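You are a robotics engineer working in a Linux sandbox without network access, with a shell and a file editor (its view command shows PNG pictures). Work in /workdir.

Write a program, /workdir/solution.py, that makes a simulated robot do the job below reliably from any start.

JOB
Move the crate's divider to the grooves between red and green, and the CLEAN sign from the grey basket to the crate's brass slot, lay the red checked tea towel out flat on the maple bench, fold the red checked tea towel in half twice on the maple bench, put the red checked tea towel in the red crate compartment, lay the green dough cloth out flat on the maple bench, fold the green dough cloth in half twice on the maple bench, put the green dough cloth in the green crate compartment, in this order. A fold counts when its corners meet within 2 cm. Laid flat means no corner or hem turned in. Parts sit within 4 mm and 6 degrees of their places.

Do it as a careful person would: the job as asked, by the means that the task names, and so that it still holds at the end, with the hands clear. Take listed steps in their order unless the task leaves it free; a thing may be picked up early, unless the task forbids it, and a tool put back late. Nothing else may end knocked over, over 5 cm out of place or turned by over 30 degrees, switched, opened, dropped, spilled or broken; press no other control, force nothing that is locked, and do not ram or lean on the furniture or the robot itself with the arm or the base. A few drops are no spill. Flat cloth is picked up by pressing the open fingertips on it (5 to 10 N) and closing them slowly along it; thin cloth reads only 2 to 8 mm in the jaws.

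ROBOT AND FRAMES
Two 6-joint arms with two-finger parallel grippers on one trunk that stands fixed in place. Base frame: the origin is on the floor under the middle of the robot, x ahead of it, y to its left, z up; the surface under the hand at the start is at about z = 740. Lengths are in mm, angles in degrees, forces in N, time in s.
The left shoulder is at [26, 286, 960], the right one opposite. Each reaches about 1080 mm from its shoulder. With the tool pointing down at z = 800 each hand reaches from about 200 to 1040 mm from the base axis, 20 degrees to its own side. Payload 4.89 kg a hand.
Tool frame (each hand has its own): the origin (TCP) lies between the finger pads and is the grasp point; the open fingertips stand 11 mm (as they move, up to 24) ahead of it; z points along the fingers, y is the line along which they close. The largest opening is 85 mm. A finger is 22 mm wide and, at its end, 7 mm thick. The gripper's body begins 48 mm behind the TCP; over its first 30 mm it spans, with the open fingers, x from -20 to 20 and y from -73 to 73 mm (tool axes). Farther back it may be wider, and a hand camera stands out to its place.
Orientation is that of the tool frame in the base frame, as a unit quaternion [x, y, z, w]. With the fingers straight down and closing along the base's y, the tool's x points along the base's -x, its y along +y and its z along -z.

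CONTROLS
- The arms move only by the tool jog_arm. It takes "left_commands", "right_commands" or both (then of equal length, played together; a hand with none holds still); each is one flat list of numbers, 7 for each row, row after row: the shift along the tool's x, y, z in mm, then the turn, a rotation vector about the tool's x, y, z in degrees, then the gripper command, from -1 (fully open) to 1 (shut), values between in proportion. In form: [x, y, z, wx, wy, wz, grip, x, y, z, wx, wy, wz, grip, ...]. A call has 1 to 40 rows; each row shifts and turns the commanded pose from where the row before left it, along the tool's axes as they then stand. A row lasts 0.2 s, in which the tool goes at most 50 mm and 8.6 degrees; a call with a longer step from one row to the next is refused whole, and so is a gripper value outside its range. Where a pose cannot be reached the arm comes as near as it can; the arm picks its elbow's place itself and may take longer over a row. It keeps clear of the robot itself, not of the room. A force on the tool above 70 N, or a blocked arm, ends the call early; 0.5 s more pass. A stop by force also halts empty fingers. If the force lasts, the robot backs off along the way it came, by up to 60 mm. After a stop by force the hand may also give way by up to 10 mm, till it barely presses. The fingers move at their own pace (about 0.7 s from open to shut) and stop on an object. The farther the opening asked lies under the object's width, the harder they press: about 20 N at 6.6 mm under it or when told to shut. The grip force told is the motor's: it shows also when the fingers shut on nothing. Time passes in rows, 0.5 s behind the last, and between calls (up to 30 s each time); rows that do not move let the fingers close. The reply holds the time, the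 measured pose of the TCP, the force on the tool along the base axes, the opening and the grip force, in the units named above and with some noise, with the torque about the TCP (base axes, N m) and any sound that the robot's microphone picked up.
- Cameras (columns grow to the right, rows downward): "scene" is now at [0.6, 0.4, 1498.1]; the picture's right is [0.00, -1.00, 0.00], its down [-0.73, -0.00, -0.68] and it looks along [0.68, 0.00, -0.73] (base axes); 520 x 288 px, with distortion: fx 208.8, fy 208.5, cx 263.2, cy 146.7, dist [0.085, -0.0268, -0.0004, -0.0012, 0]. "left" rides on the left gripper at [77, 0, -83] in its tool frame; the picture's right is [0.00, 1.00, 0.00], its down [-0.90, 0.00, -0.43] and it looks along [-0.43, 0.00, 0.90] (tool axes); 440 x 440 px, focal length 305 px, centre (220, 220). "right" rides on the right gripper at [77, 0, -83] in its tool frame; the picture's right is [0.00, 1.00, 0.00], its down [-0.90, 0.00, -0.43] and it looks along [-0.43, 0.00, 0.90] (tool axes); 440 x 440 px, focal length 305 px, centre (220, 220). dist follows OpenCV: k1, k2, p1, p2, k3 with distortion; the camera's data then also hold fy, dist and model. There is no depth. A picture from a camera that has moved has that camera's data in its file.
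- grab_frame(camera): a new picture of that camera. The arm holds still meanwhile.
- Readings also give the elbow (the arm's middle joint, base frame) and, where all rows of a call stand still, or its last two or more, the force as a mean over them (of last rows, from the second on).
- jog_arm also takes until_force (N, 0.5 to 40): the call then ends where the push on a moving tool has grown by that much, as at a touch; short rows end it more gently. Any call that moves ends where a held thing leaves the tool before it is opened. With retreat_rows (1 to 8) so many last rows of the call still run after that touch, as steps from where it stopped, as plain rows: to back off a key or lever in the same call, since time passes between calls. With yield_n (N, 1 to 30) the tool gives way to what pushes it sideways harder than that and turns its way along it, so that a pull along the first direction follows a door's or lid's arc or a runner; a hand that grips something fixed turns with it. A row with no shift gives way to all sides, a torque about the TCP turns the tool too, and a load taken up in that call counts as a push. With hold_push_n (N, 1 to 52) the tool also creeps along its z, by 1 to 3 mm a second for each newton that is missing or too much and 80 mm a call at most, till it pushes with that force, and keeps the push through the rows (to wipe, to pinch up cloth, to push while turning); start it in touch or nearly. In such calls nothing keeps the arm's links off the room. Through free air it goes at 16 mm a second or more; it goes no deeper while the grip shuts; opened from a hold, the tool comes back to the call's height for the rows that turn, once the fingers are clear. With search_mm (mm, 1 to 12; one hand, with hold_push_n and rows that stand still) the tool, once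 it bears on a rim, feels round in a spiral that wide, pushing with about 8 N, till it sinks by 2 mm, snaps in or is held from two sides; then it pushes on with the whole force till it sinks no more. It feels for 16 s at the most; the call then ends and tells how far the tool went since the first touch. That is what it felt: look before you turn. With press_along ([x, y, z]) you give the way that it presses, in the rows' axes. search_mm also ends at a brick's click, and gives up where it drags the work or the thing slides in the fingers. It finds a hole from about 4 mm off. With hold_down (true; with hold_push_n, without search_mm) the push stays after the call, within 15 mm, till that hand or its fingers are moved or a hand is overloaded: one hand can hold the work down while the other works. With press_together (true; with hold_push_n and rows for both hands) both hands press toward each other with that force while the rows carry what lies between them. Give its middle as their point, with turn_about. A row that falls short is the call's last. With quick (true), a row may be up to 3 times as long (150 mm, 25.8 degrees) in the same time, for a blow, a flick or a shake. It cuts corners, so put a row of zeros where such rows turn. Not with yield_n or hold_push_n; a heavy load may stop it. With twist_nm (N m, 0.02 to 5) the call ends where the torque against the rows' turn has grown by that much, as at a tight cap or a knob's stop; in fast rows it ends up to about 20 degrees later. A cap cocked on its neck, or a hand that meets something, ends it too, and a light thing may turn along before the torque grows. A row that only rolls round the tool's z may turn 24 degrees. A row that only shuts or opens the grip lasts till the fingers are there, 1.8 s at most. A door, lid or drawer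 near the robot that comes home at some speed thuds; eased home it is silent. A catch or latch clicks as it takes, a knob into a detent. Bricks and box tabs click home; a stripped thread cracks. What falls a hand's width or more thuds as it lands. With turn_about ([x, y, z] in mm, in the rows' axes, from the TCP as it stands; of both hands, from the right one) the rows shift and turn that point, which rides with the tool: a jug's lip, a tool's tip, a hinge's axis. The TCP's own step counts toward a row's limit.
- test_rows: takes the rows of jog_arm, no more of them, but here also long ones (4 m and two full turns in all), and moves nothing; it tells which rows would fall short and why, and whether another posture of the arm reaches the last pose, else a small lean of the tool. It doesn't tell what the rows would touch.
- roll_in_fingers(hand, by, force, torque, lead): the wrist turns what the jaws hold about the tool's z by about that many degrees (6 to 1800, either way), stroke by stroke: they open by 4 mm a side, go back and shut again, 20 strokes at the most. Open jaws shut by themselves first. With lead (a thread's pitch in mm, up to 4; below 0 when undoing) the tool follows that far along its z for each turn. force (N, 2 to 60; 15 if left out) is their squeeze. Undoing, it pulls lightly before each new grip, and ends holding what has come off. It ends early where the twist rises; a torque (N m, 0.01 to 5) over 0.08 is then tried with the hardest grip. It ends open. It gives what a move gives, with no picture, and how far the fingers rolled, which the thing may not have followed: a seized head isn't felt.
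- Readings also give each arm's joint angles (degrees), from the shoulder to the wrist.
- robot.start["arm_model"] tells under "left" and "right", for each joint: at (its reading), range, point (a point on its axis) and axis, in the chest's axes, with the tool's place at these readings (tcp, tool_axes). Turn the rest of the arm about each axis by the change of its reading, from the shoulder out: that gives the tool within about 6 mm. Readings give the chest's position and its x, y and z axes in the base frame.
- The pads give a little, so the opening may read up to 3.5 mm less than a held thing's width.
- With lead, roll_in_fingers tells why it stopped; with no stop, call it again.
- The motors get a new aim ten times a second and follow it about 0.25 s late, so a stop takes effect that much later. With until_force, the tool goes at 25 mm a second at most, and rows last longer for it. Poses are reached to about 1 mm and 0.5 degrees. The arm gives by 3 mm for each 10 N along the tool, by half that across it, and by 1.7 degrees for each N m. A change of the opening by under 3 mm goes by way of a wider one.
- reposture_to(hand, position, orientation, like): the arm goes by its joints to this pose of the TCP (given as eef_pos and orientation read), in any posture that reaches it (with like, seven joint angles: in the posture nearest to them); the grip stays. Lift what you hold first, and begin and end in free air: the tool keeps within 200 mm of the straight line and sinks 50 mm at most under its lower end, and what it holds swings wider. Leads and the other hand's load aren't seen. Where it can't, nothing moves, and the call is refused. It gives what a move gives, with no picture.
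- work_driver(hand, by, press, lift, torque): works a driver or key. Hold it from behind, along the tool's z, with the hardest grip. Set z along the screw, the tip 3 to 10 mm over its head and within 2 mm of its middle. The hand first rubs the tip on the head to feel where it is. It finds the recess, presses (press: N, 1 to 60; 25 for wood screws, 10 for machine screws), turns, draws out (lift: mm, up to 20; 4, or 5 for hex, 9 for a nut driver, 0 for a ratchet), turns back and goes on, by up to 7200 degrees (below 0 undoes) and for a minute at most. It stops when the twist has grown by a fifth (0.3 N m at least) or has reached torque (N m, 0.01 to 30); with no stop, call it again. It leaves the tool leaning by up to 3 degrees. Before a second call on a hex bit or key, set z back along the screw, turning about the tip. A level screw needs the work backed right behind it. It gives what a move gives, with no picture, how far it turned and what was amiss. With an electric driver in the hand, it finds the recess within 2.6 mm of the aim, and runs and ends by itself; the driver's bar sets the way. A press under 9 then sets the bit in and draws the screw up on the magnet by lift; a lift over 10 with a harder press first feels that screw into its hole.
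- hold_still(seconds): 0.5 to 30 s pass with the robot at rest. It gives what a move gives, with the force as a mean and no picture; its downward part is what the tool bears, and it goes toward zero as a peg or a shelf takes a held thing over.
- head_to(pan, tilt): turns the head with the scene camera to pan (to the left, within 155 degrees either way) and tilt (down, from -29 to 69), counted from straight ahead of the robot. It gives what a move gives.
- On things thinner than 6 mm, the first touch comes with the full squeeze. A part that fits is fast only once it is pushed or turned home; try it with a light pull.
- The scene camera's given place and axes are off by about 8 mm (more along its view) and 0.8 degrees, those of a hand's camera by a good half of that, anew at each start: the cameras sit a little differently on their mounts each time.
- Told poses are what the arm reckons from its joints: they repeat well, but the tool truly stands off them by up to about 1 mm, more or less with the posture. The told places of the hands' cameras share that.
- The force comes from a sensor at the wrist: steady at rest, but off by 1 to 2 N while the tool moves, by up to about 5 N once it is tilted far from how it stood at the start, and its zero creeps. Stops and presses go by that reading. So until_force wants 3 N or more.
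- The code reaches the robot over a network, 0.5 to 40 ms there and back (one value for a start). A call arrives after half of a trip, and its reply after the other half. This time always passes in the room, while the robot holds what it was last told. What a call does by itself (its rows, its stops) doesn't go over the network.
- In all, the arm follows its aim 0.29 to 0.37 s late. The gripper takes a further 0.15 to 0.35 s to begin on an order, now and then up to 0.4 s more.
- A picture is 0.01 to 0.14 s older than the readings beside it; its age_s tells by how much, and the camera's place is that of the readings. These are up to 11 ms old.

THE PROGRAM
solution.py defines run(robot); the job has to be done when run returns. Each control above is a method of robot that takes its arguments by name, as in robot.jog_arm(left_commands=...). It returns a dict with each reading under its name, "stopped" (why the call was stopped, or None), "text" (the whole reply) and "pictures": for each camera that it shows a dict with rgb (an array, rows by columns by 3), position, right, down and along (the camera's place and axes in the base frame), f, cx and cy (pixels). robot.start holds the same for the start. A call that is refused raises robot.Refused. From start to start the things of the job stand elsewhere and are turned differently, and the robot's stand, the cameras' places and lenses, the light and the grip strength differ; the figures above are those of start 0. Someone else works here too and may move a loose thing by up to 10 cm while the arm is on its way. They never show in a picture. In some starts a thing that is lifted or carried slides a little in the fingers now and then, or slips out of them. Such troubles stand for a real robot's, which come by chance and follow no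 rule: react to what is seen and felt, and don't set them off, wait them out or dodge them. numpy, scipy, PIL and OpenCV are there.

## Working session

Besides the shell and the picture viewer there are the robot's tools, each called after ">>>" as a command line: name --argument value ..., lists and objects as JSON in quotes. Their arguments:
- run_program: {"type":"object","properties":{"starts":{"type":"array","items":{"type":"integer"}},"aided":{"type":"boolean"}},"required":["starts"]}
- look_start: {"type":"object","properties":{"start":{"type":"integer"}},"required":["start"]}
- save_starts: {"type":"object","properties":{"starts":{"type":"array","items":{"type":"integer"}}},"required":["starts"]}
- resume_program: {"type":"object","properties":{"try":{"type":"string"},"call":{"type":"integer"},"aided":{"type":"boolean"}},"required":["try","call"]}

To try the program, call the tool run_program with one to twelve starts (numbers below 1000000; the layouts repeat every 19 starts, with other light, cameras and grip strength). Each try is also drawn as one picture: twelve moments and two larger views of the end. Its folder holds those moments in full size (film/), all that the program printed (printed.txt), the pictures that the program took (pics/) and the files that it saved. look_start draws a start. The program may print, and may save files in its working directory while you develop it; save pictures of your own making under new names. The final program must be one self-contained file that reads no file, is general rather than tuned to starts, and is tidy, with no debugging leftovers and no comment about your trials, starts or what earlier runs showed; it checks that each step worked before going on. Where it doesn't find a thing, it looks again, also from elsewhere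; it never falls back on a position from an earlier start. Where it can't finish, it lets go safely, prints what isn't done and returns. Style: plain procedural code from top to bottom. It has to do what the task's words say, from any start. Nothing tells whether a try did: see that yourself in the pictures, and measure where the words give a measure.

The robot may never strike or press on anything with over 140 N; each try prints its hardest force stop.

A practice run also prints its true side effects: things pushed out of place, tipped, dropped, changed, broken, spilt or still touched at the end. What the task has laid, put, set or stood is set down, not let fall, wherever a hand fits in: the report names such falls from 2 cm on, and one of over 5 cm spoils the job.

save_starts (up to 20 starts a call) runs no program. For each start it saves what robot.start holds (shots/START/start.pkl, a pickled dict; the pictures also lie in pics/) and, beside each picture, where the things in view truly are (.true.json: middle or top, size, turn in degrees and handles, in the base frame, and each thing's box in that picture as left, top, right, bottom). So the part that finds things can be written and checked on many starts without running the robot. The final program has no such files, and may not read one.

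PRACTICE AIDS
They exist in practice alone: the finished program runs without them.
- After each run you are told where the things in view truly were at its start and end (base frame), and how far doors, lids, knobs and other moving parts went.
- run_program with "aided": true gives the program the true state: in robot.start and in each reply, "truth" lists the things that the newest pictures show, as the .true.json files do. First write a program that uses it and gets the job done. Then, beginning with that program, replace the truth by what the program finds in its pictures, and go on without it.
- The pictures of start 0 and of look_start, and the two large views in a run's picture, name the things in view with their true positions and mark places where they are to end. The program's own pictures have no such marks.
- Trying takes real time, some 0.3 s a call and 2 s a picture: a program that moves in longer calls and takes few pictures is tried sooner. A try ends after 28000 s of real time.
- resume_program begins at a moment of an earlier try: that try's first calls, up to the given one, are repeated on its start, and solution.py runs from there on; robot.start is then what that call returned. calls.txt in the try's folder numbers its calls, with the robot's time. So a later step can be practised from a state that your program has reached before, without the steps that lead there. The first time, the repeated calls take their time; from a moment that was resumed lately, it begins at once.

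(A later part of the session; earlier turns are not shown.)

```bash
cd /workdir && cat src/a_motion.py src/b_vision.py
```

```text
"""Refit the linen crate (divider, CLEAN sign), then lay out, fold and stow two cloths."""
import itertools

import cv2
import numpy as np
from scipy import ndimage, optimize
from scipy.spatial.transform import Rotation

HANDS = ("left", "right")
UP = np.array([0.0, 0.0, 1.0])
OPEN = 85.0
BENCH = 740.0
CLEAR = 880.0
TIPS = 24.0
CAMERA = np.array([77.0, 0.0, -83.0])
state = {}


# ---------------------------------------------------------------- geometry

def unit(v):
    return np.asarray(v, float) / max(np.linalg.norm(v), 1e-9)


def way(angle):
    """Level unit vector for a heading in degrees."""
    return np.array([np.cos(np.radians(angle)), np.sin(np.radians(angle))])


def heading(v):
    return float(np.degrees(np.arctan2(v[1], v[0])))


def wrap(angle):
    return (angle + 180.0) % 360.0 - 180.0


def across(v):
    return np.array([-v[1], v[0]])


def at(xy, z):
    return np.array([xy[0], xy[1], z], float)


def gap(a, b):
    return float(np.linalg.norm(np.subtract(a, b)))


def world(place, points):
    """Base coordinates of level points given in the axes of a place (x, y, heading)."""
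    return place[:2] + np.asarray(points, float) @ np.array([way(place[2]), way(place[2] + 90)])


def local(place, points):
    return (np.asarray(points, float) - place[:2]) @ np.array([way(place[2]), way(place[2] + 90)]).T


def turn(vector):
    """Rotation matrix of a rotation vector in degrees."""
    return cv2.Rodrigues(np.radians(np.asarray(vector, float)))[0]


def turn_between(first, second):
    """Rotation vector in degrees, in the axes of the first orientation, that leads to the second."""
    return Rotation.from_matrix(first.T @ second).as_rotvec(degrees=True)


def tool(yaw=0.0, lean=0.0, toward=0.0):
    """Orientation of a hand whose camera faces `yaw` and whose fingers lean toward a heading."""
    tip = at(-across(way(toward)) * lean, 0)
    return turn(tip) @ turn(UP * yaw) @ np.diag([-1.0, 1.0, -1.0])


# ---------------------------------------------------------------- the arms' reach

def measure_arm(model, chest):
    """Link lengths of one arm, from the model that the robot tells."""
    point, axis, tcp = np.array(model["point"]), np.array(model["axis"]), np.array(model["tcp"])

    def link(a, b):
        return np.linalg.norm(np.cross(b - a, axis[1]))

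    wrist = point[5] + axis[5] * ((tcp - point[5]) @ axis[5])
    return {"base": point[0] + chest, "upper": link(point[1], point[3]), "fore": link(point[3], point[4]),
            "aside": (wrist - point[0]) @ axis[1], "wrist": link(point[4], wrist), "hand": gap(wrist, tcp)}


def posture(hand, position, orientation):
    """The arm's joints in space for a pose, its wrist roll, and how many mm of reach it has to spare."""
    arm = state["arms"][hand]
    fingers = orientation[:, 2]
    wrist = position - arm["hand"] * fingers
    out = wrist - arm["base"]
    radius = np.hypot(out[0], out[1])
    swing = heading(out) - np.degrees(np.arcsin(np.clip(arm["aside"] / radius, -1, 1)))
    ahead, side = at(way(swing), 0), at(way(swing + 90), 0)
    link = unit(ahead * -fingers[2] + UP * (fingers @ ahead))
    knuckle = wrist - arm["wrist"] * link - arm["aside"] * side
    span = knuckle - arm["base"]
    length = np.linalg.norm(span)
    rise = np.arctan2(span[2], span @ ahead) + np.arccos(
        np.clip((arm["upper"] ** 2 + length ** 2 - arm["fore"] ** 2) / (2 * arm["upper"] * length), -1, 1))
    elbow = arm["base"] + arm["upper"] * (np.cos(rise) * ahead + np.sin(rise) * UP)
    roll = np.degrees(np.arctan2(-orientation[:, 1] @ link, -orientation[:, 0] @ link))
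    spare = min(arm["upper"] + arm["fore"] - 8 - length, length - 180, radius - abs(arm["aside"]) - 90,
                (168 - abs(roll)) * 5, (0.9 - abs(fingers @ side)) * 1000)
    return {"spare": spare, "roll": roll,
            "joints": [elbow, knuckle, wrist - arm["wrist"] * link, wrist, position - 70 * fingers]}


def spare(hand, position, orientation):
    return posture(hand, position, orientation)["spare"]


def bearing(hand, xy):
    """Heading from the arm's base to a place."""
    return heading(np.asarray(xy)[:2] - state["arms"][hand]["base"][:2])


def sweep(hand, start, goal, count):
    """Poses from one pose to another, along which the wrist rolls the way that its range allows."""
    rolls = [posture(hand, *end)["roll"] for end in (start, goal)]
    poses = []
    for part in np.linspace(0, 1, count + 1)[1:]:
        position = start[0] + (goal[0] - start[0]) * part
        fingers = unit(start[1][:, 2] + (goal[1][:, 2] - start[1][:, 2]) * part)
        facing = tool(0, np.degrees(np.arccos(-fingers[2])), heading(fingers))
        excess = posture(hand, position, facing)["roll"] - (rolls[0] + (rolls[1] - rolls[0]) * part)
        poses.append((position, facing @ turn(UP * excess)))
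    return poses


# ---------------------------------------------------------------- moving

def pose(hand):
    reply = state["reply"]
    return np.array(reply[hand + "_eef_pos"], float), Rotation.from_quat(reply[hand + "_orientation"]).as_matrix()


def opening(hand):
    return state["reply"][hand + "_opening"]


def force(hand):
    return np.array(state["reply"][hand + "_wrist_force"], float)


def moment(hand):
    """Torque about the wrist's sensor, where it reads steadier than about the TCP."""
    return state["reply"][hand + "_moment"] + np.cross(0.13 * pose(hand)[1][:, 2], force(hand))


def grip_value(width):
    return float(np.clip(1 - 2 * width / OPEN, -1, 1))


def play(rows, **options):
    """Send rows for one or both hands, in as many calls as they need. Tells why it stopped, or None."""
    for first in range(0, max(map(len, rows.values())), 40):
        commands = {hand + "_commands": [float(x) for row in some[first:first + 40] for x in row]
                    for hand, some in rows.items()}
        state["reply"] = state["robot"].jog_arm(**commands, **options)
        if state["reply"]["stopped"]:
            return state["reply"]["stopped"]
    return None


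def move(paths, speed=240.0, rest=0, **options):
    """Lead hands together through waypoints (position, orientation, opening); None keeps a value."""
    now = {hand: pose(hand) for hand in paths}
    rows = {hand: [] for hand in paths}
    for index in range(max(map(len, paths.values()))):
        legs, count = {}, 0
        for hand, path in paths.items():
            position, orientation, width = path[index] if index < len(path) else (None, None, None)
            here, facing = now[hand]
            position = here if position is None else position
            orientation = facing if orientation is None else orientation
            spin = turn_between(facing, orientation)
            legs[hand] = (position - here, facing, spin)
            now[hand] = (position, orientation)
            if width is not None and width != state["width"][hand]:
                state["width"][hand], count = width, max(count, 1)
            need = max(gap(position, here) / (0.2 * speed), np.linalg.norm(spin) / 8.4)
            count = max(count, int(np.ceil(need - 1e-3)))
        for hand, (shift, facing, spin) in legs.items():
            for step in range(count):
                axes = facing @ turn(spin * step / count)
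                rows[hand].append([*(axes.T @ shift / count), *(spin / count), grip_value(state["width"][hand])])
    for hand in paths:
        rows[hand] += [[0.0] * 6 + [grip_value(state["width"][hand])]] * rest
    return play(rows, **options)


def set_jaws(widths, steps=1, rest=2, **options):
    """Bring the fingers of hands that stand still to new openings, over a number of rows."""
    rows = {}
    for hand, width in widths.items():
        ramp = list(np.linspace(state["width"][hand], width, steps + 1)[1:]) + [width] * rest
        rows[hand] = [[0.0] * 6 + [grip_value(w)] for w in ramp]
        state["width"][hand] = width
    return play(rows, **options)


def travel(goals, width=None, then=None, height=CLEAR, rest=0):
    """Take hands through free air to poses (position, orientation), and on through further waypoints."""
    ends, count = {}, 1
    for hand, (position, orientation) in goals.items():
        here, facing = pose(hand)
        ends[hand] = (at(here, max(here[2], height)), facing), (at(position, max(position[2], height)), orientation)
        turns = [facing] + [facing for _, facing in sweep(hand, *ends[hand], 6)]
        spin = 6 * max(np.linalg.norm(turn_between(a, b)) for a, b in zip(turns, turns[1:]))
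        count = max(count, int(np.ceil(max(spin / 8.1, gap(ends[hand][0][0], ends[hand][1][0]) / 47))))
    paths = {hand: [(*ends[hand][0], None)] + [(*step, width) for step in sweep(hand, *ends[hand], count) + [goal]]
             + (then[hand] if then else []) for hand, goal in goals.items()}
    return move(paths, rest=rest)


def parked(hand):
    return at((430, 400 if hand == "left" else -400), 1130), tool()


def wake(robot):
    """Note what the robot tells of itself at the start."""
    start = robot.start
    state.clear()
    state.update(robot=robot, reply=start, width={hand: OPEN for hand in HANDS},
                 mounts={camera: np.zeros(6) for camera in (*HANDS, "scene")})
    state["arms"] = {hand: measure_arm(start["arm_model"][hand], np.array(start["chest position"]))
                     for hand in HANDS}



# ---------------------------------------------------------------- cameras

def lens(picture):
    matrix = np.array([[picture["f"], 0, picture["cx"]], [0, picture.get("fy", picture["f"]), picture["cy"]], [0, 0, 1]])
    return matrix, np.array(picture.get("dist", np.zeros(5)), float)


def axes_of(picture):
    return np.array([picture["right"], picture["down"], picture["along"]], float).T


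def project(picture, points):
    """Pixels at which points of the base frame show; far outside the picture for those behind it."""
    seen = (np.asarray(points, float) - picture["position"]) @ axes_of(picture)
    matrix, (k1, k2, p1, p2, k3) = lens(picture)
    depth = np.maximum(seen[..., 2], 1e-3)
    x, y = seen[..., 0] / depth, seen[..., 1] / depth
    r = np.minimum(x * x + y * y, 2.6)
    swell = 1 + r * (k1 + r * (k2 + r * k3))
    x, y = x * swell + 2 * p1 * x * y + p2 * (r + 2 * x * x), y * swell + p1 * (r + 2 * y * y) + 2 * p2 * x * y
    pixels = np.stack([x * matrix[0, 0] + matrix[0, 2], y * matrix[1, 1] + matrix[1, 2]], axis=-1) - 0.5
    return np.where(seen[..., 2:] > 1, np.clip(pixels, -1e4, 1e4), -1e4)


def rays(picture, pixels):
    flat = cv2.undistortPoints(np.reshape(np.asarray(pixels, float) + 0.5, (-1, 1, 2)), *lens(picture))[:, 0]
    return np.column_stack([flat, np.ones(len(flat))]) @ axes_of(picture).T


def on_level(picture, pixels, z):
    """Places (x, y) at height z that show at these pixels."""
    out = rays(picture, pixels)
    return np.array(picture["position"][:2]) + out[:, :2] * (z - picture["position"][2]) / np.minimum(out[:, 2:], -1e-3)


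def sample(picture, points, image=None):
    """Values of the picture, or of an image made from it, at a table of points; zero outside."""
    pixels = project(picture, points).astype(np.float32)
    return cv2.remap(picture["rgb"] if image is None else image, pixels[..., 0], pixels[..., 1], cv2.INTER_LINEAR)


def grid(middle, reach, z, step):
    """Square table of level points; its rows run along x and its columns along y."""
    offsets = np.arange(-reach, reach + step / 2, step)
    x, y = np.meshgrid(middle[0] + offsets, middle[1] + offsets, indexing="ij")
    return np.stack([x, y, np.full_like(x, z)], axis=-1)


def remounted(picture, error):
    """The picture with its camera shifted and turned in its own axes."""
    axes = axes_of(picture)
    right, down, along = (axes @ turn(error[3:])).T
    return {**picture, "position": picture["position"] + axes @ error[:3], "right": right, "down": down, "along": along}


def photo(camera):
    return remounted(state["robot"].grab_frame(camera=camera)["pictures"][camera], state["mounts"][camera])


def viewpoint(hand, target, distance, swing=0.0, slant=0.0):
    """Pose from which a hand's camera sees a point clear of the fingers, as steeply as the arm allows."""
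    outward = bearing(hand, target)
    yaw = outward + swing
    for tilt in range(0, 61, 5):
        orientation = turn(at(-across(way(outward)) * tilt, 0)) @ tool(yaw, slant - 17, yaw)
        position = target - orientation @ (CAMERA + distance * unit([-0.29, 0, 0.96]))
        if spare(hand, position, orientation) > 12:
            break
    return position, orientation


def look(hand, target, distance, swing=0.0):
    travel({hand: viewpoint(hand, target, distance, swing)}, OPEN, rest=2)
    return photo(hand)
```

```bash
cd /workdir && cat src/c_find.py src/d_crate.py exp/dbg.py exp/e21.py t1.py
```

```text
# ---------------------------------------------------------------- finding the bench, the crate and the basket
# A place is (x, y, heading). The crate's lies between the middle grooves and points to the green end;
# the basket's lies in its middle and points to the sign's pocket.

FLOOR, CRATE_RIM, BASKET_RIM = 746.0, 790.0, 795.0
RED, GREEN = -1, 1
CRATE_ENDS = {RED: 200.0, GREEN: 176.0}
CRATE_SIDE = 122.0
CRATE_WALL = 7.0
BASKET_HALF = np.array([192.3, 117.5])
STRIP, END_GROOVES = 10.0, -174.0
SLOT, POCKET = 188.5, 199.2
DIVIDER_TOP, SIGN_TOP = 812.0, 816.0
GREENNESS, REDNESS, WARMTH = np.array([-1, 1, 0]), np.array([1, -2, 1]), np.array([1, 0, -1])


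def hue(rgb, kind):
    """How strongly each pixel has a kind of colour, whatever its brightness."""
    return (rgb @ kind.astype(np.float32)) / (rgb.sum(axis=-1, dtype=np.float32) + 30)


def is_green(rgb):
    return (hue(rgb, GREENNESS) > 0.035) & (rgb[..., 1] > 1.08 * rgb[..., 2])


def is_red(rgb):
    return (hue(rgb, REDNESS) > 0.16) & (rgb[..., 2] > 0.4 * rgb[..., 1])


def is_wood(rgb):
    plain = (hue(rgb, GREENNESS) < -0.02) & (hue(rgb, REDNESS) < 0.06) & (rgb[..., 0] > 50)
    return plain & (hue(rgb, WARMTH) > 0.55 * np.median(hue(rgb, WARMTH)[plain] if plain.any() else 1))


def within(points, half):
    return (np.abs(points) < half).all(axis=-1)


def search(picture, middle, reach, z, angles, layers, stencils):
    """Place at which stencils best match layers of the picture seen from above, and the share that matches."""
    table = grid(middle, reach + 270, z, 6)
    seen = [layer.astype(np.float32) for layer in layers(sample(picture, table))]
    best = (-np.inf, None)
    for angle in angles:
        shapes = [shape.astype(np.float32) for shape in
                  stencils(local(np.array([0, 0, angle]), grid((0, 0), 270, z, 6)[..., :2]))]
        score = sum(cv2.matchTemplate(layer, shape, cv2.TM_CCORR) for layer, shape in zip(seen, shapes))
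        row, column = np.unravel_index(score.argmax(), score.shape)
        share = score.max() / sum(shape.clip(0).sum() for shape in shapes)
        if share > best[0]:
            best = (share, at(table[row + 45, column + 45], angle))
    return best[1], best[0]


def crate_stencils(points):
    inside = np.array([CRATE_ENDS[GREEN], CRATE_SIDE])
    return [2.0 * (within(points, inside) & (side * points[..., 0] > 0)) - within(points, inside + 35)
            for side in (GREEN, RED)]


def basket_stencils(points):
    return [1.0 * within(points, BASKET_HALF + 22) - 2.0 * within(points, BASKET_HALF) + 0.9 * within(points, BASKET_HALF - 25)]


def crate_edges(eye):
    """Rows (u, v, z, outward u, outward v, colour) on the outlines of the painted floors, as seen from a place."""
    width = CRATE_SIDE
    rows = []
    for side, length in CRATE_ENDS.items():
        for v in np.arange(-108, 109, 6):
            if state["divider"] is None or side * state["divider"] < 50:
                rows.append((side * length, v, FLOOR if side * eye[0] < length else CRATE_RIM, side, 0, side))
            if state["divider"] != 0 or side * eye[0] > -10:
                rows.append((side * STRIP, v, FLOOR, -side, 0, side))
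        for u, wall in itertools.product(np.arange(24, 150, 5), (1, -1)):
            rows.append((side * u, wall * width, FLOOR if wall * eye[1] < width else CRATE_RIM, 0, wall, side))
    return np.array(rows, float)


def basket_edges(eye):
    """Rows like those of the crate, on the outline of the basket's rim against the bench."""
    length, width = BASKET_HALF
    rows = []
    for side in (1, -1):
        if side * eye[1] < width + 20:
            rows += [(u, side * width, BASKET_RIM, 0, side, 0) for u in np.arange(-160, 161, 8)]
        if side * eye[0] < length + 20:
            rows += [(side * length, v, BASKET_RIM, side, 0, 0) for v in np.arange(-88, 89, 4) if side < 0 or abs(v) > 44]
    return np.array(rows, float)


def trace(picture, place, edges, span):
    """Those edges that show within a span of where a place puts them, and their pixels."""
    steps = np.linspace(-span - 4, span + 4, 81)
    lines = world(place, edges[:, None, :2] + edges[:, None, 3:5] * steps[:, None])
    lines = np.dstack([lines, np.repeat(edges[:, 2:3], len(steps), axis=1)])
    rgb = sample(picture, lines, picture["rgb"].astype(np.float32))
    colour = edges[:, 5:]
    light = rgb.sum(axis=-1).mean(axis=1, keepdims=True) + 30
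    value = np.select([colour > 0, colour < 0], [rgb @ GREENNESS / light, rgb @ REDNESS / light], -hue(rgb, WARMTH))
    pitch = steps[1] - steps[0]
    fall = -ndimage.gaussian_filter1d(value, 1.5 / pitch, order=1, mode="nearest") / pitch
    peak = fall[:, 1:-1].argmax(axis=1) + 1
    before, top, after = (fall[np.arange(len(edges)), peak + k] for k in (-1, 0, 1))
    offset = steps[peak] + pitch * np.clip((after - before) / (4 * top - 2 * before - 2 * after + 1e-9), -1, 1)
    good = (top > 0.012) & (np.abs(offset) < span) & (rgb.max(axis=-1).min(axis=1) > 5)
    found = np.column_stack([world(place, edges[:, :2] + edges[:, 3:5] * offset[:, None]), edges[:, 2]])
    return edges[good], project(picture, found[good])


def fit(pictures, place, outline, remount=False):
    """Refine a place, and on request the mounting of the camera, so that an outline matches the pictures."""
    def misses(values, traces):
        error = values[3:] if remount else np.zeros(6)
        parts = [error / [15, 15, 15, 1.5, 1.5, 1.5], (values[:3] - place) / 200]
        for picture, (edges, pixels) in zip(pictures, traces):
            if len(edges):
                points = local(values[:3], on_level(remounted(picture, error), pixels, edges[:, 2:3]))
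                parts.append(((points - edges[:, :2]) * edges[:, 3:5]).sum(axis=1))
        return np.concatenate(parts)

    values = np.concatenate([place, np.zeros(6 * remount)])
    for span in (16, 6, 3):
        seen = [remounted(picture, values[3:]) if remount else picture for picture in pictures]
        models = [outline(local(values[:3], picture["position"][:2])) for picture in seen]
        traces = [trace(picture, values[:3], edges, span) for picture, edges in zip(seen, models)]
        values = optimize.least_squares(misses, values, args=(traces,), loss="cauchy", f_scale=span / 5).x
    share = (np.abs(misses(values, traces)[9:]) < 2.5).sum() / sum(map(len, models))
    return values[:3], values[3:], share


def crate_in(picture, middle, reach):
    """Rough place of the crate in a picture, or None."""
    place, share = search(picture, middle, reach, FLOOR + 8, range(0, 360, 5),
                          lambda rgb: (is_green(rgb), is_red(rgb)), crate_stencils)
    return place if share > 0.3 else None


def basket_in(picture, middle, reach):
    """Rough place of the basket in a picture, or None."""
    place, share = search(picture, middle, reach, BASKET_RIM - 10, range(90, 270, 4),
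                          lambda rgb: (is_wood(rgb),), basket_stencils)
    return place if share > 0.15 else None


def bench_in(picture):
    """x of the bench's near edge and y of its right edge, or None."""
    table = grid((750, -100), 900, BENCH, 5)
    rgb = sample(picture, table)
    wood = is_wood(rgb) & (rgb[..., 0] > 0.62 * np.median(rgb[130:170, 170:230, 0]))
    stencil = np.full((56, 136), -2.0, np.float32)
    stencil[16:, 16:] = 1
    score = cv2.matchTemplate(wood.astype(np.float32), stencil, cv2.TM_CCORR)[:140, :150]
    row, column = np.unravel_index(score.argmax(), score.shape)
    return table[row + 16, column + 16, :2] if score.max() > 0.25 * (stencil > 0).sum() else None


def divider_in(picture, crate):
    """In which grooves the divider stands, as u along the crate, or None."""
    def band(us, z, half):
        return sample(picture, np.array([[at(world(crate, (u, v)), z) for v in np.linspace(-half, half, 19)] for u in us]))

    if not is_red(band([END_GROOVES - 8, END_GROOVES - 14], FLOOR, 90)).mean() > 0.4:
        return END_GROOVES
    plate, strip = band([0], CRATE_RIM, 100), band([-STRIP + 3, STRIP - 3], FLOOR, 100)
    floors = is_red(band([-30, -50], FLOOR, 90)).mean() + is_green(band([30, 50], FLOOR, 90)).mean()
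    return 0 if floors > 1.6 and np.median(plate[..., 1]) < 0.9 * np.median(strip[..., 1], axis=1).max() else None


THINGS = {"crate": ("right", crate_in, crate_edges), "basket": ("left", basket_in, basket_edges)}


def overview():
    """Rough places of the bench's corner, the crate and the basket, from the head's camera."""
    for pan, aside in ((None, 400), (0, 330), (-20, 450), (20, 450)):
        travel({hand: (at((600, side * aside), 1200), tool()) for hand, side in zip(HANDS, (1, -1))}, OPEN, rest=1)
        if pan is not None:
            state["robot"].head_to(pan=pan, tilt=48)
        picture = photo("scene")
        found = {"bench": bench_in(picture), "crate": crate_in(picture, (750, -100), 500),
                 "basket": basket_in(picture, (650, 330), 330)}
        if all(place is not None for place in found.values()):
            return found
    raise RuntimeError("the " + " and the ".join(name for name in found if found[name] is None) + " cannot be seen")


def survey():
    """Find the bench, the crate and the basket, and learn from them how the hands' cameras sit."""
    for extra in (0, 60, 120):
        rough = overview()
        state["divider"] = END_GROOVES
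        pictures = {name: [] for name in THINGS}
        for yaw, distance, slant in ((-65, 510, 0), (0, 430, 22), (65, 450, 0)):
            travel({hand: viewpoint(hand, at(rough[name], 765), distance + extra, yaw, slant)
                    for name, (hand, _, _) in THINGS.items()}, rest=2)
            for name, (hand, _, _) in THINGS.items():
                state["mounts"][hand] = np.zeros(6)
                pictures[name].append(photo(hand))
        shares = []
        for name, (hand, finder, outline) in THINGS.items():
            place = finder(pictures[name][0], rough[name], 130)
            state[name], state["mounts"][hand], share = fit(
                pictures[name], rough[name] if place is None else place, outline, remount=True)
            shares.append(share)
        if min(shares) > 0.75:
            state["bench"] = rough["bench"] + (state["crate"] - rough["crate"])[:2]
            state["homes"] = {name: state[name] for name in THINGS}
            return
    raise RuntimeError("the crate and the basket cannot be measured")


def find(name):
    """Look for the crate or the basket from above and note its place. Gives the picture."""
    hand, finder, outline = THINGS[name]
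    middle = state[name]
    for yaw, distance in ((0, 440), (50, 520), (-50, 500), (0, 480)):
        picture = look(hand, at(middle, 765), distance, yaw)
        place = finder(picture, middle, 150)
        if place is not None:
            place, _, share = fit([picture], place, outline)
            if share > 0.4 and gap(place[:2], middle[:2]) < 60:
                state[name] = place
                return picture
        middle = overview()[name] if place is None else place
    raise RuntimeError(f"the {name} cannot be found")


# ---------------------------------------------------------------- making room, the divider and the sign

def lower(hand, z, push=6.0):
    """Lower a hand to a height, or until it touches something. Gives the height that it reached."""
    move({hand: [(at(pose(hand)[0], z), None, None)]}, speed=25, until_force=push)
    return pose(hand)[0][2]


def rise(hand, z=CLEAR, width=None):
    move({hand: [(at(pose(hand)[0], z), None, width)]}, speed=140)


def take(hand, position, orientation, width, clearance):
    """Come down over a thin upright plate and shut on it. Tells whether it is held."""
    travel({hand: (position + UP * clearance, orientation)}, width, rest=2)
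    if lower(hand, position[2]) < position[2] + 3:
        set_jaws({hand: 0}, rest=0)
        if 1 < opening(hand) < 11:
            return True
        set_jaws({hand: width}, rest=0)
    rise(hand)
    return False


def slide(name, goal):
    """Slide the crate or the basket over the bench to a place, holding it by a long wall."""
    hand = THINGS[name][0]
    side, rim, spots = {"crate": (CRATE_SIDE + CRATE_WALL / 2, CRATE_RIM, (-130, -85, -38, 38, 85, 130)),
                        "basket": (BASKET_HALF[1] - 2, BASKET_RIM, (0, 60, 120))}[name]
    for _ in range(4):
        change = at(goal[:2] - state[name][:2], wrap(goal[2] - state[name][2]))
        if np.linalg.norm(change[:2]) < 15 and abs(change[2]) < 5:
            return
        count = int(max(np.linalg.norm(change[:2]) / 22, abs(change[2]) / 6)) + 1
        places = [state[name] + change * part for part in np.linspace(0, 1, count + 1)]
        plans = []
        for u, v, flip in itertools.product(spots, (side, -side), (0, 180)):
            path = [(at(world(place, (u, v)), rim + 6), tool(place[2] + flip), None) for place in places]
            ease = min(spare(hand, position + UP * 80, orientation) for position, orientation, _ in path)
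            plans.append((min(ease, 30) * 10 - abs(u) - abs(wrap(places[0][2] + flip)) / 4 - abs(path[0][0][1]) / 9, path))
        path = max(plans, key=lambda plan: plan[0])[1]
        if take(hand, *path[0][:2], 26, 24):
            move({hand: path[1:]}, speed=130)
            set_jaws({hand: 26}, rest=0)
            state[name] = np.array(goal, float)
        find(name)
    raise RuntimeError(f"the {name} cannot be moved")


def upright(xy, z, yaws):
    """Of some headings for the right hand's camera, that with which the arm stands best at a place."""
    return max(yaws, key=lambda yaw: spare("right", at(xy, z), tool(yaw)) - abs(wrap(yaw)) / 100)


def hover(u, flip, z):
    """Hold the right hand over the crate and find the crate from there."""
    for _ in range(3):
        crate = state["crate"]
        travel({"right": (at(world(crate, (u, 0)), z), tool(crate[2] + flip))}, rest=3)
        place, _, share = fit([photo("right")], crate, crate_edges)
        if share > 0.25:
            state["crate"] = place
            return
        travel({"right": viewpoint("right", at(crate, 765), 520)}, rest=2)
        picture = photo("right")
        place = crate_in(picture, crate, 150)
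        if place is not None:
            state["crate"] = fit([picture], place, crate_edges)[0]
    raise RuntimeError("the crate cannot be found")


def feel_divider_in(flip, grip):
    """Set the held divider down between the crate's walls, shifting it away from an end that meets the rim."""
    crate = state["crate"]
    rim, orientation = grip + CRATE_RIM - FLOOR, tool(crate[2] + flip)
    shift, stride, last = 0.0, 1.6, 0
    for _ in range(9):
        spot = world(crate, (0, shift))
        move({"right": [(at(pose("right")[0], rim + 9), None, None), (at(spot, rim + 9), orientation, None)]}, 100, rest=3)
        free = force("right"), moment("right")
        for z in rim + np.array([5, 1.5, -1.5, -4]):
            move({"right": [(at(spot, z), orientation, None)]}, rest=2)
            load, twist = force("right")[2] - free[0][2], (moment("right") - free[1])[:2] @ way(crate[2])
            print("probe", round(shift, 1), round(z - rim, 1), round(load, 2), round(twist, 3))
            if abs(twist) > 0.1:
                break
        else:
            return lower("right", grip - 3, 12) < grip + 12
        stride /= 1 + (last * twist < 0)
        shift, last = shift - stride * np.sign(twist), twist
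    return False


def feel_sign_in(grip):
    """Set the held sign down into the brass slot, trying places round about where it meets the rim."""
    crate = state["crate"]
    offsets = sorted(itertools.product((0, 1.4, -1.4, 2.8), (0, 2, -2, 4, -4, 6, -6)), key=lambda o: np.hypot(1.8 * o[0], o[1]))
    for offset in offsets:
        move({"right": [(at(pose("right")[0], grip + 56), None, None),
                        (at(world(crate, np.add((SLOT, 0), offset)), grip + 56), tool(crate[2] - 90), None)]}, 100, rest=1)
        if opening("right") < 1:
            break
        if lower("right", grip - 2, 7) < grip + 22:
            return True
    return False


def height_of(spot, yaw, top):
    """Press lightly on an upright plate with shut fingers. Gives the height of what they met."""
    rise("right", pose("right")[0][2] + 45)
    move({"right": [(at(spot, pose("right")[0][2] - 1), tool(yaw), 0)]}, rest=3)
    z = lower("right", top + TIPS - 5, 5) - TIPS
    rise("right")
    return z


def move_divider():
    grip = DIVIDER_TOP - 12
    for _ in range(4):
        u = state["divider"] = divider_in(find("crate"), state["crate"])
        crate = state["crate"]
        flip = upright(crate, grip, (crate[2] + 90, crate[2] - 90)) - crate[2]
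        if u is not None and take("right", at(world(crate, (u, 0)), grip), tool(crate[2] + flip), 22, 42):
            move({"right": [(pose("right")[0] + UP * 55, None, None)]}, speed=60)
            hover(0, flip, grip + 125)
            feel_divider_in(flip, grip)
            set_jaws({"right": 22}, rest=0)
            state["divider"] = 0
            if abs(height_of(pose("right")[0], state["crate"][2] + flip, DIVIDER_TOP) - DIVIDER_TOP) < 3:
                return
    raise RuntimeError("the divider does not go into the grooves")


def sign_in(picture, basket):
    """Middle of the sign's top edge, or None."""
    table = np.array([[at(world(basket, (POCKET + u, v)), SIGN_TOP) for v in np.arange(-45, 45.1, 0.25)]
                      for u in np.arange(-8, 8.1, 0.25)])
    pale = sample(picture, table).min(axis=-1).astype(np.float32)
    stencil = np.pad(np.ones((17, 241), np.float32), ((10, 10), (24, 24)))
    score = cv2.matchTemplate(pale, stencil, cv2.TM_CCOEFF_NORMED)
    row, column = np.unravel_index(score.argmax(), score.shape)
    return table[row + 18, column + 144, :2] if score.max() > 0.5 else None


def move_sign():
    grip = BASKET_RIM + TIPS + 3
    for _ in range(4):
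        goal = state["basket"].copy()
        while spare("right", at(world(goal, (POCKET, 0)) + (0, 40), grip + 110), tool(90)) < 10:
            goal[1] -= 20
        slide("basket", goal)
        basket, crate = state["basket"], state["crate"]
        travel({"left": (at((640, 450), 1280), tool()),
                "right": (at(world(basket, (POCKET, 0)) + (0, 25), grip + 85), tool(basket[2] - 90))}, OPEN, rest=2)
        spot = sign_in(photo("right"), basket)
        if spot is not None and take("right", at(spot, grip), tool(basket[2] - 90), 24, 25):
            move({"right": [(pose("right")[0] + UP * 55, None, None)]}, speed=60)
            hover(SLOT, -90, grip + 120)
            feel_sign_in(grip)
            set_jaws({"right": 22}, rest=0)
            if abs(height_of(pose("right")[0], state["crate"][2] - 90, SIGN_TOP) - SIGN_TOP) < 3:
                return
        travel({"right": parked("right")})
        find("basket")
    raise RuntimeError("the sign does not go into the slot")

# ---- development aids
import time, pickle, os, sys
ARM_MODEL={'left': {'at': [14.47, 18.26, 0.0, 79.54, 97.82, 89.97, 14.44], 'range': [[-170.0, 170.0], [-95.0, 112.0], [0.0, 0.0], [2.0, 164.0], [-66.0, 273.0], [-170.0, 170.0], [-175.0, 175.0]], 'point': [[60.0, 420.0, 0.0], [25.5, 286.4, 0.0], [25.5, 286.4, 0.0], [187.2, 380.0, 403.6], [563.2, 282.9, 350.4], [531.5, 160.0, 350.4], [628.4, 134.9, 250.5]], 'axis': [[0.0, 0.0, -1.0], [0.2498, 0.9683, 0.0], [0.0, 0.0, 0.0], [0.2498, 0.9683, 0.0], [-0.2498, -0.9683, 0.0], [0.9683, -0.2498, 0.0005], [-0.0003, 0.0007, 1.0]], 'slides': [False, False, False, False, False, False, False], 'tcp': [628.4, 134.8, 108.4], 'tool_axes': [[-1.0, 0.0005, -0.0003], [0.0005, 1.0, -0.0007], [0.0003, -0.0007, -1.0]]}, 'right': {'at': [-4.58, -6.0, 0.0,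 110.67, 104.7, 89.98, -4.6], 'range': [[-170.0, 170.0], [-95.0, 112.0], [0.0, 0.0], [2.0, 164.0], [-66.0, 273.0], [-170.0, 170.0], [-175.0, 175.0]], 'point': [[60.0, -420.0, 0.0], [71.0, -282.4, 0.0], [71.0, -282.4, 0.0], [16.3, -409.5, 422.7], [394.3, -439.8, 323.4], [404.4, -313.2, 323.4], [504.1, -321.1, 223.4]], 'axis': [[0.0, 0.0, 1.0], [0.0798, 0.9968, 0.0], [0.0, 0.0, 0.0], [0.0798, 0.9968, 0.0], [-0.0798, -0.9968, 0.0], [-0.9968, 0.0798, -0.0004], [0.0004, 0.0002, -1.0]], 'slides': [False, False, False, False, False, False, False], 'tcp': [504.2, -321.1, 81.4], 'tool_axes': [[-1.0, -0.0004, -0.0004], [-0.0004, 1.0, 0.0002], [0.0004, 0.0002, -1.0]]}}
D={'n':0,'calls':0,'truth':{},'t0':time.time(),'verbose':True}
np.set_printoptions(precision=1,suppress=True,linewidth=200)
class Spy:
    def __init__(s,r):
        s.r=r; s.start=dict(r.start); s.Refused=r.Refused
        s.start.setdefault('arm_model',ARM_MODEL); s.keep(s.start)
        if 'left_eef_pos' not in s.start: s.start.update({k:v for k,v in s.hold_still(seconds=0.5).items() if k!='pictures'})
    def keep(s,o):
        for t in o.get('truth') or []: D['truth'][t['name']]=t
    def __getattr__(s,n):
        def f(**k):
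            t0=time.time(); o=getattr(s.r,n)(**k); s.keep(o); D['calls']+=1
            if n=='grab_frame':
                c=k['camera']; p=dict(o['pictures'][c]); p['truth']=o.get('truth'); p['cam']=c
                p['poses']={h:pose(h) for h in HANDS}; p['open']={h:opening(h) for h in HANDS}
                p['state']={a:b for a,b in state.items() if a not in('robot','reply')}
                p['who']=[sys._getframe(i).f_code.co_name for i in (1,2,3)]
                pickle.dump(p,open('p%03d_%s.pkl'%(D['calls'],c),'wb'))
                if D['verbose']: print('  #%d pic %s'%(D['calls'],c))
            elif n=='jog_arm' and (D['verbose'] or o['stopped'] or any('reach' in a for a in o)):
                hs=[h for h in HANDS if h+'_commands' in k]
                extra={a:b for a,b in o.items() if not a.startswith(('left_','right_','chest','head','left joints','right joints')) and a not in('text','truth','pictures','clock','stopped')}
                print('  #%d jog %dr %.0fs t=%.0f'%(D['calls'],len(k[hs[0]+'_commands'])//7,time.time()-t0,o['clock']),*['%s %s F%s o%s g%s'%(h[0],o[h+'_eef_pos'],o[h+'_wrist_force'],o[h+'_opening'],o[h+'_gripper_force']) for h in hs],(o['stopped'] or '')[:70],[a[:50] for a in extra if not a.startswith('stopped')] or '')
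            return o
        return f
def dwake(robot):
    robot=Spy(robot); wake(robot)
    for h in HANDS: state['width'][h]=0.0 if robot.start[h+'_gripper_force']>3 else min(85,robot.start[h+'_opening'])
    return robot
def T(n):
    return [v for k,v in D['truth'].items() if n in k][0]
def snap(c): return state['robot'].grab_frame(camera=c)['pictures'][c]
def tell(n):
    if D['truth']: print('  TRUTH',{k:v for k,v in T(n).items() if k not in('box','corners')})
def variant():
    return int(np.argmin([gap(p,state['robot'].start['left_eef_pos']) for p in [[628.4, 134.8, 1068.5], [600.3, 233.2, 1030.5], [543.5, 136.8, 1027.5], [630.9, 188.4, 1074.5], [628.2, 204.2, 1002.9], [554.3, 215.7, 988.9], [530.4, 179.8, 995.0], [544.7, 133.7, 1014.6], [544.3, 133.6, 1072.3], [628.3, 208.9, 1020.6], [627.1, 226.9, 1059.6], [540.0, 151.4, 1050.5]]]))
import builtins, json
def print(*a,**k):
    with open('log.txt','a') as f: builtins.print(*a,file=f)
def rec(**k):
    with open('rec.jsonl','a') as f: f.write(json.dumps(k,default=lambda x:np.asarray(x).tolist())+'\n')
def TP(n):
    t=T(n); q=np.array([*t['centre'][:2],t['yaw']-90.]); return at(world(q,({'l':6.5,'b':-6.2}.get(n[0],0),0)),q[2])
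def df(a,b): return np.array([*local(b,a[:2]),wrap(a[2]-b[2])])
def spy(*names):
    def short(x):
        if isinstance(x,dict): return 'pic' if 'rgb' in x else '{'+' '.join('%s:%s'%(k,short(v)) for k,v in x.items())[:260]+'}'
        if isinstance(x,np.ndarray): return ' '.join(str(x).split()) if x.size<=8 else 'arr'
        if isinstance(x,(list,tuple)): return '('+' '.join(short(v) for v in x[:6])+')'
        if callable(x): return ''
        return '%.2f'%x if isinstance(x,(float,np.floating)) else str(x)
    def wrapf(n,f):
        def g(*a,**k):
            r=f(*a,**k); print('> %s #%d t=%.0f'%(n,D['calls'],state['reply']['clock']),short(a)[:110],'->',short(r)); return r
        return g
    for n in names: globals()[n]=wrapf(n,globals()[n])
def run(robot):
    robot=dwake(robot); D['verbose']=False
    spy('fit','lower','take','divider_in','sign_in','height_of','insert','slide')
    try:
        survey(); b=T('bench')['top']
        print('## survey',df(state['crate'],TP('linen')),df(state['basket'],TP('basket')),state['bench']-b[:2]+(415,680))
        h=0 if abs(wrap(state['crate'][2]))<90 else 180
        slide('crate',np.array([state['bench'][0]+230,max(state['bench'][1]+135,-440),h]))
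        move_divider(); move_sign(); find('crate'); c=TP('linen')
        print('## end',df(state['crate'],c),*[(local(c,T(n)['centre'][:2]),T(n)['centre'][2],T(n)['tilt'],wrap(T(n)['yaw']-90-c[2])) for n in ('divider','sign')])
    except RuntimeError as e: print('## FAIL',e)
exec(open('lib.py').read())
def df(a,b): return a is not None and np.array([*local(b,a[:2]),wrap(a[2]-b[2])]).astype(int)
for d in dirs(28)+dirs(29):
    y=layout(num(d)); c=TP(y,'linen'); b=TP(y,'basket'); s=P(d+'/p002_scene.pkl')
    out=[]
    for f in sorted(glob.glob(d+'/p*right.pkl')):
        p=P(f)
        if p['who'][2]=='find': state.update(p['state']); q=remounted(p,state['mounts']['right']); out.append(divider_in(q,TP(p,'linen')))
    print(num(d),bench_in(s)-np.array(y['maple bench']['top'][:2])+(415,680),df(crate_in(s,(750,-100),500),c),df(basket_in(s,(650,330),330),b),out)
```

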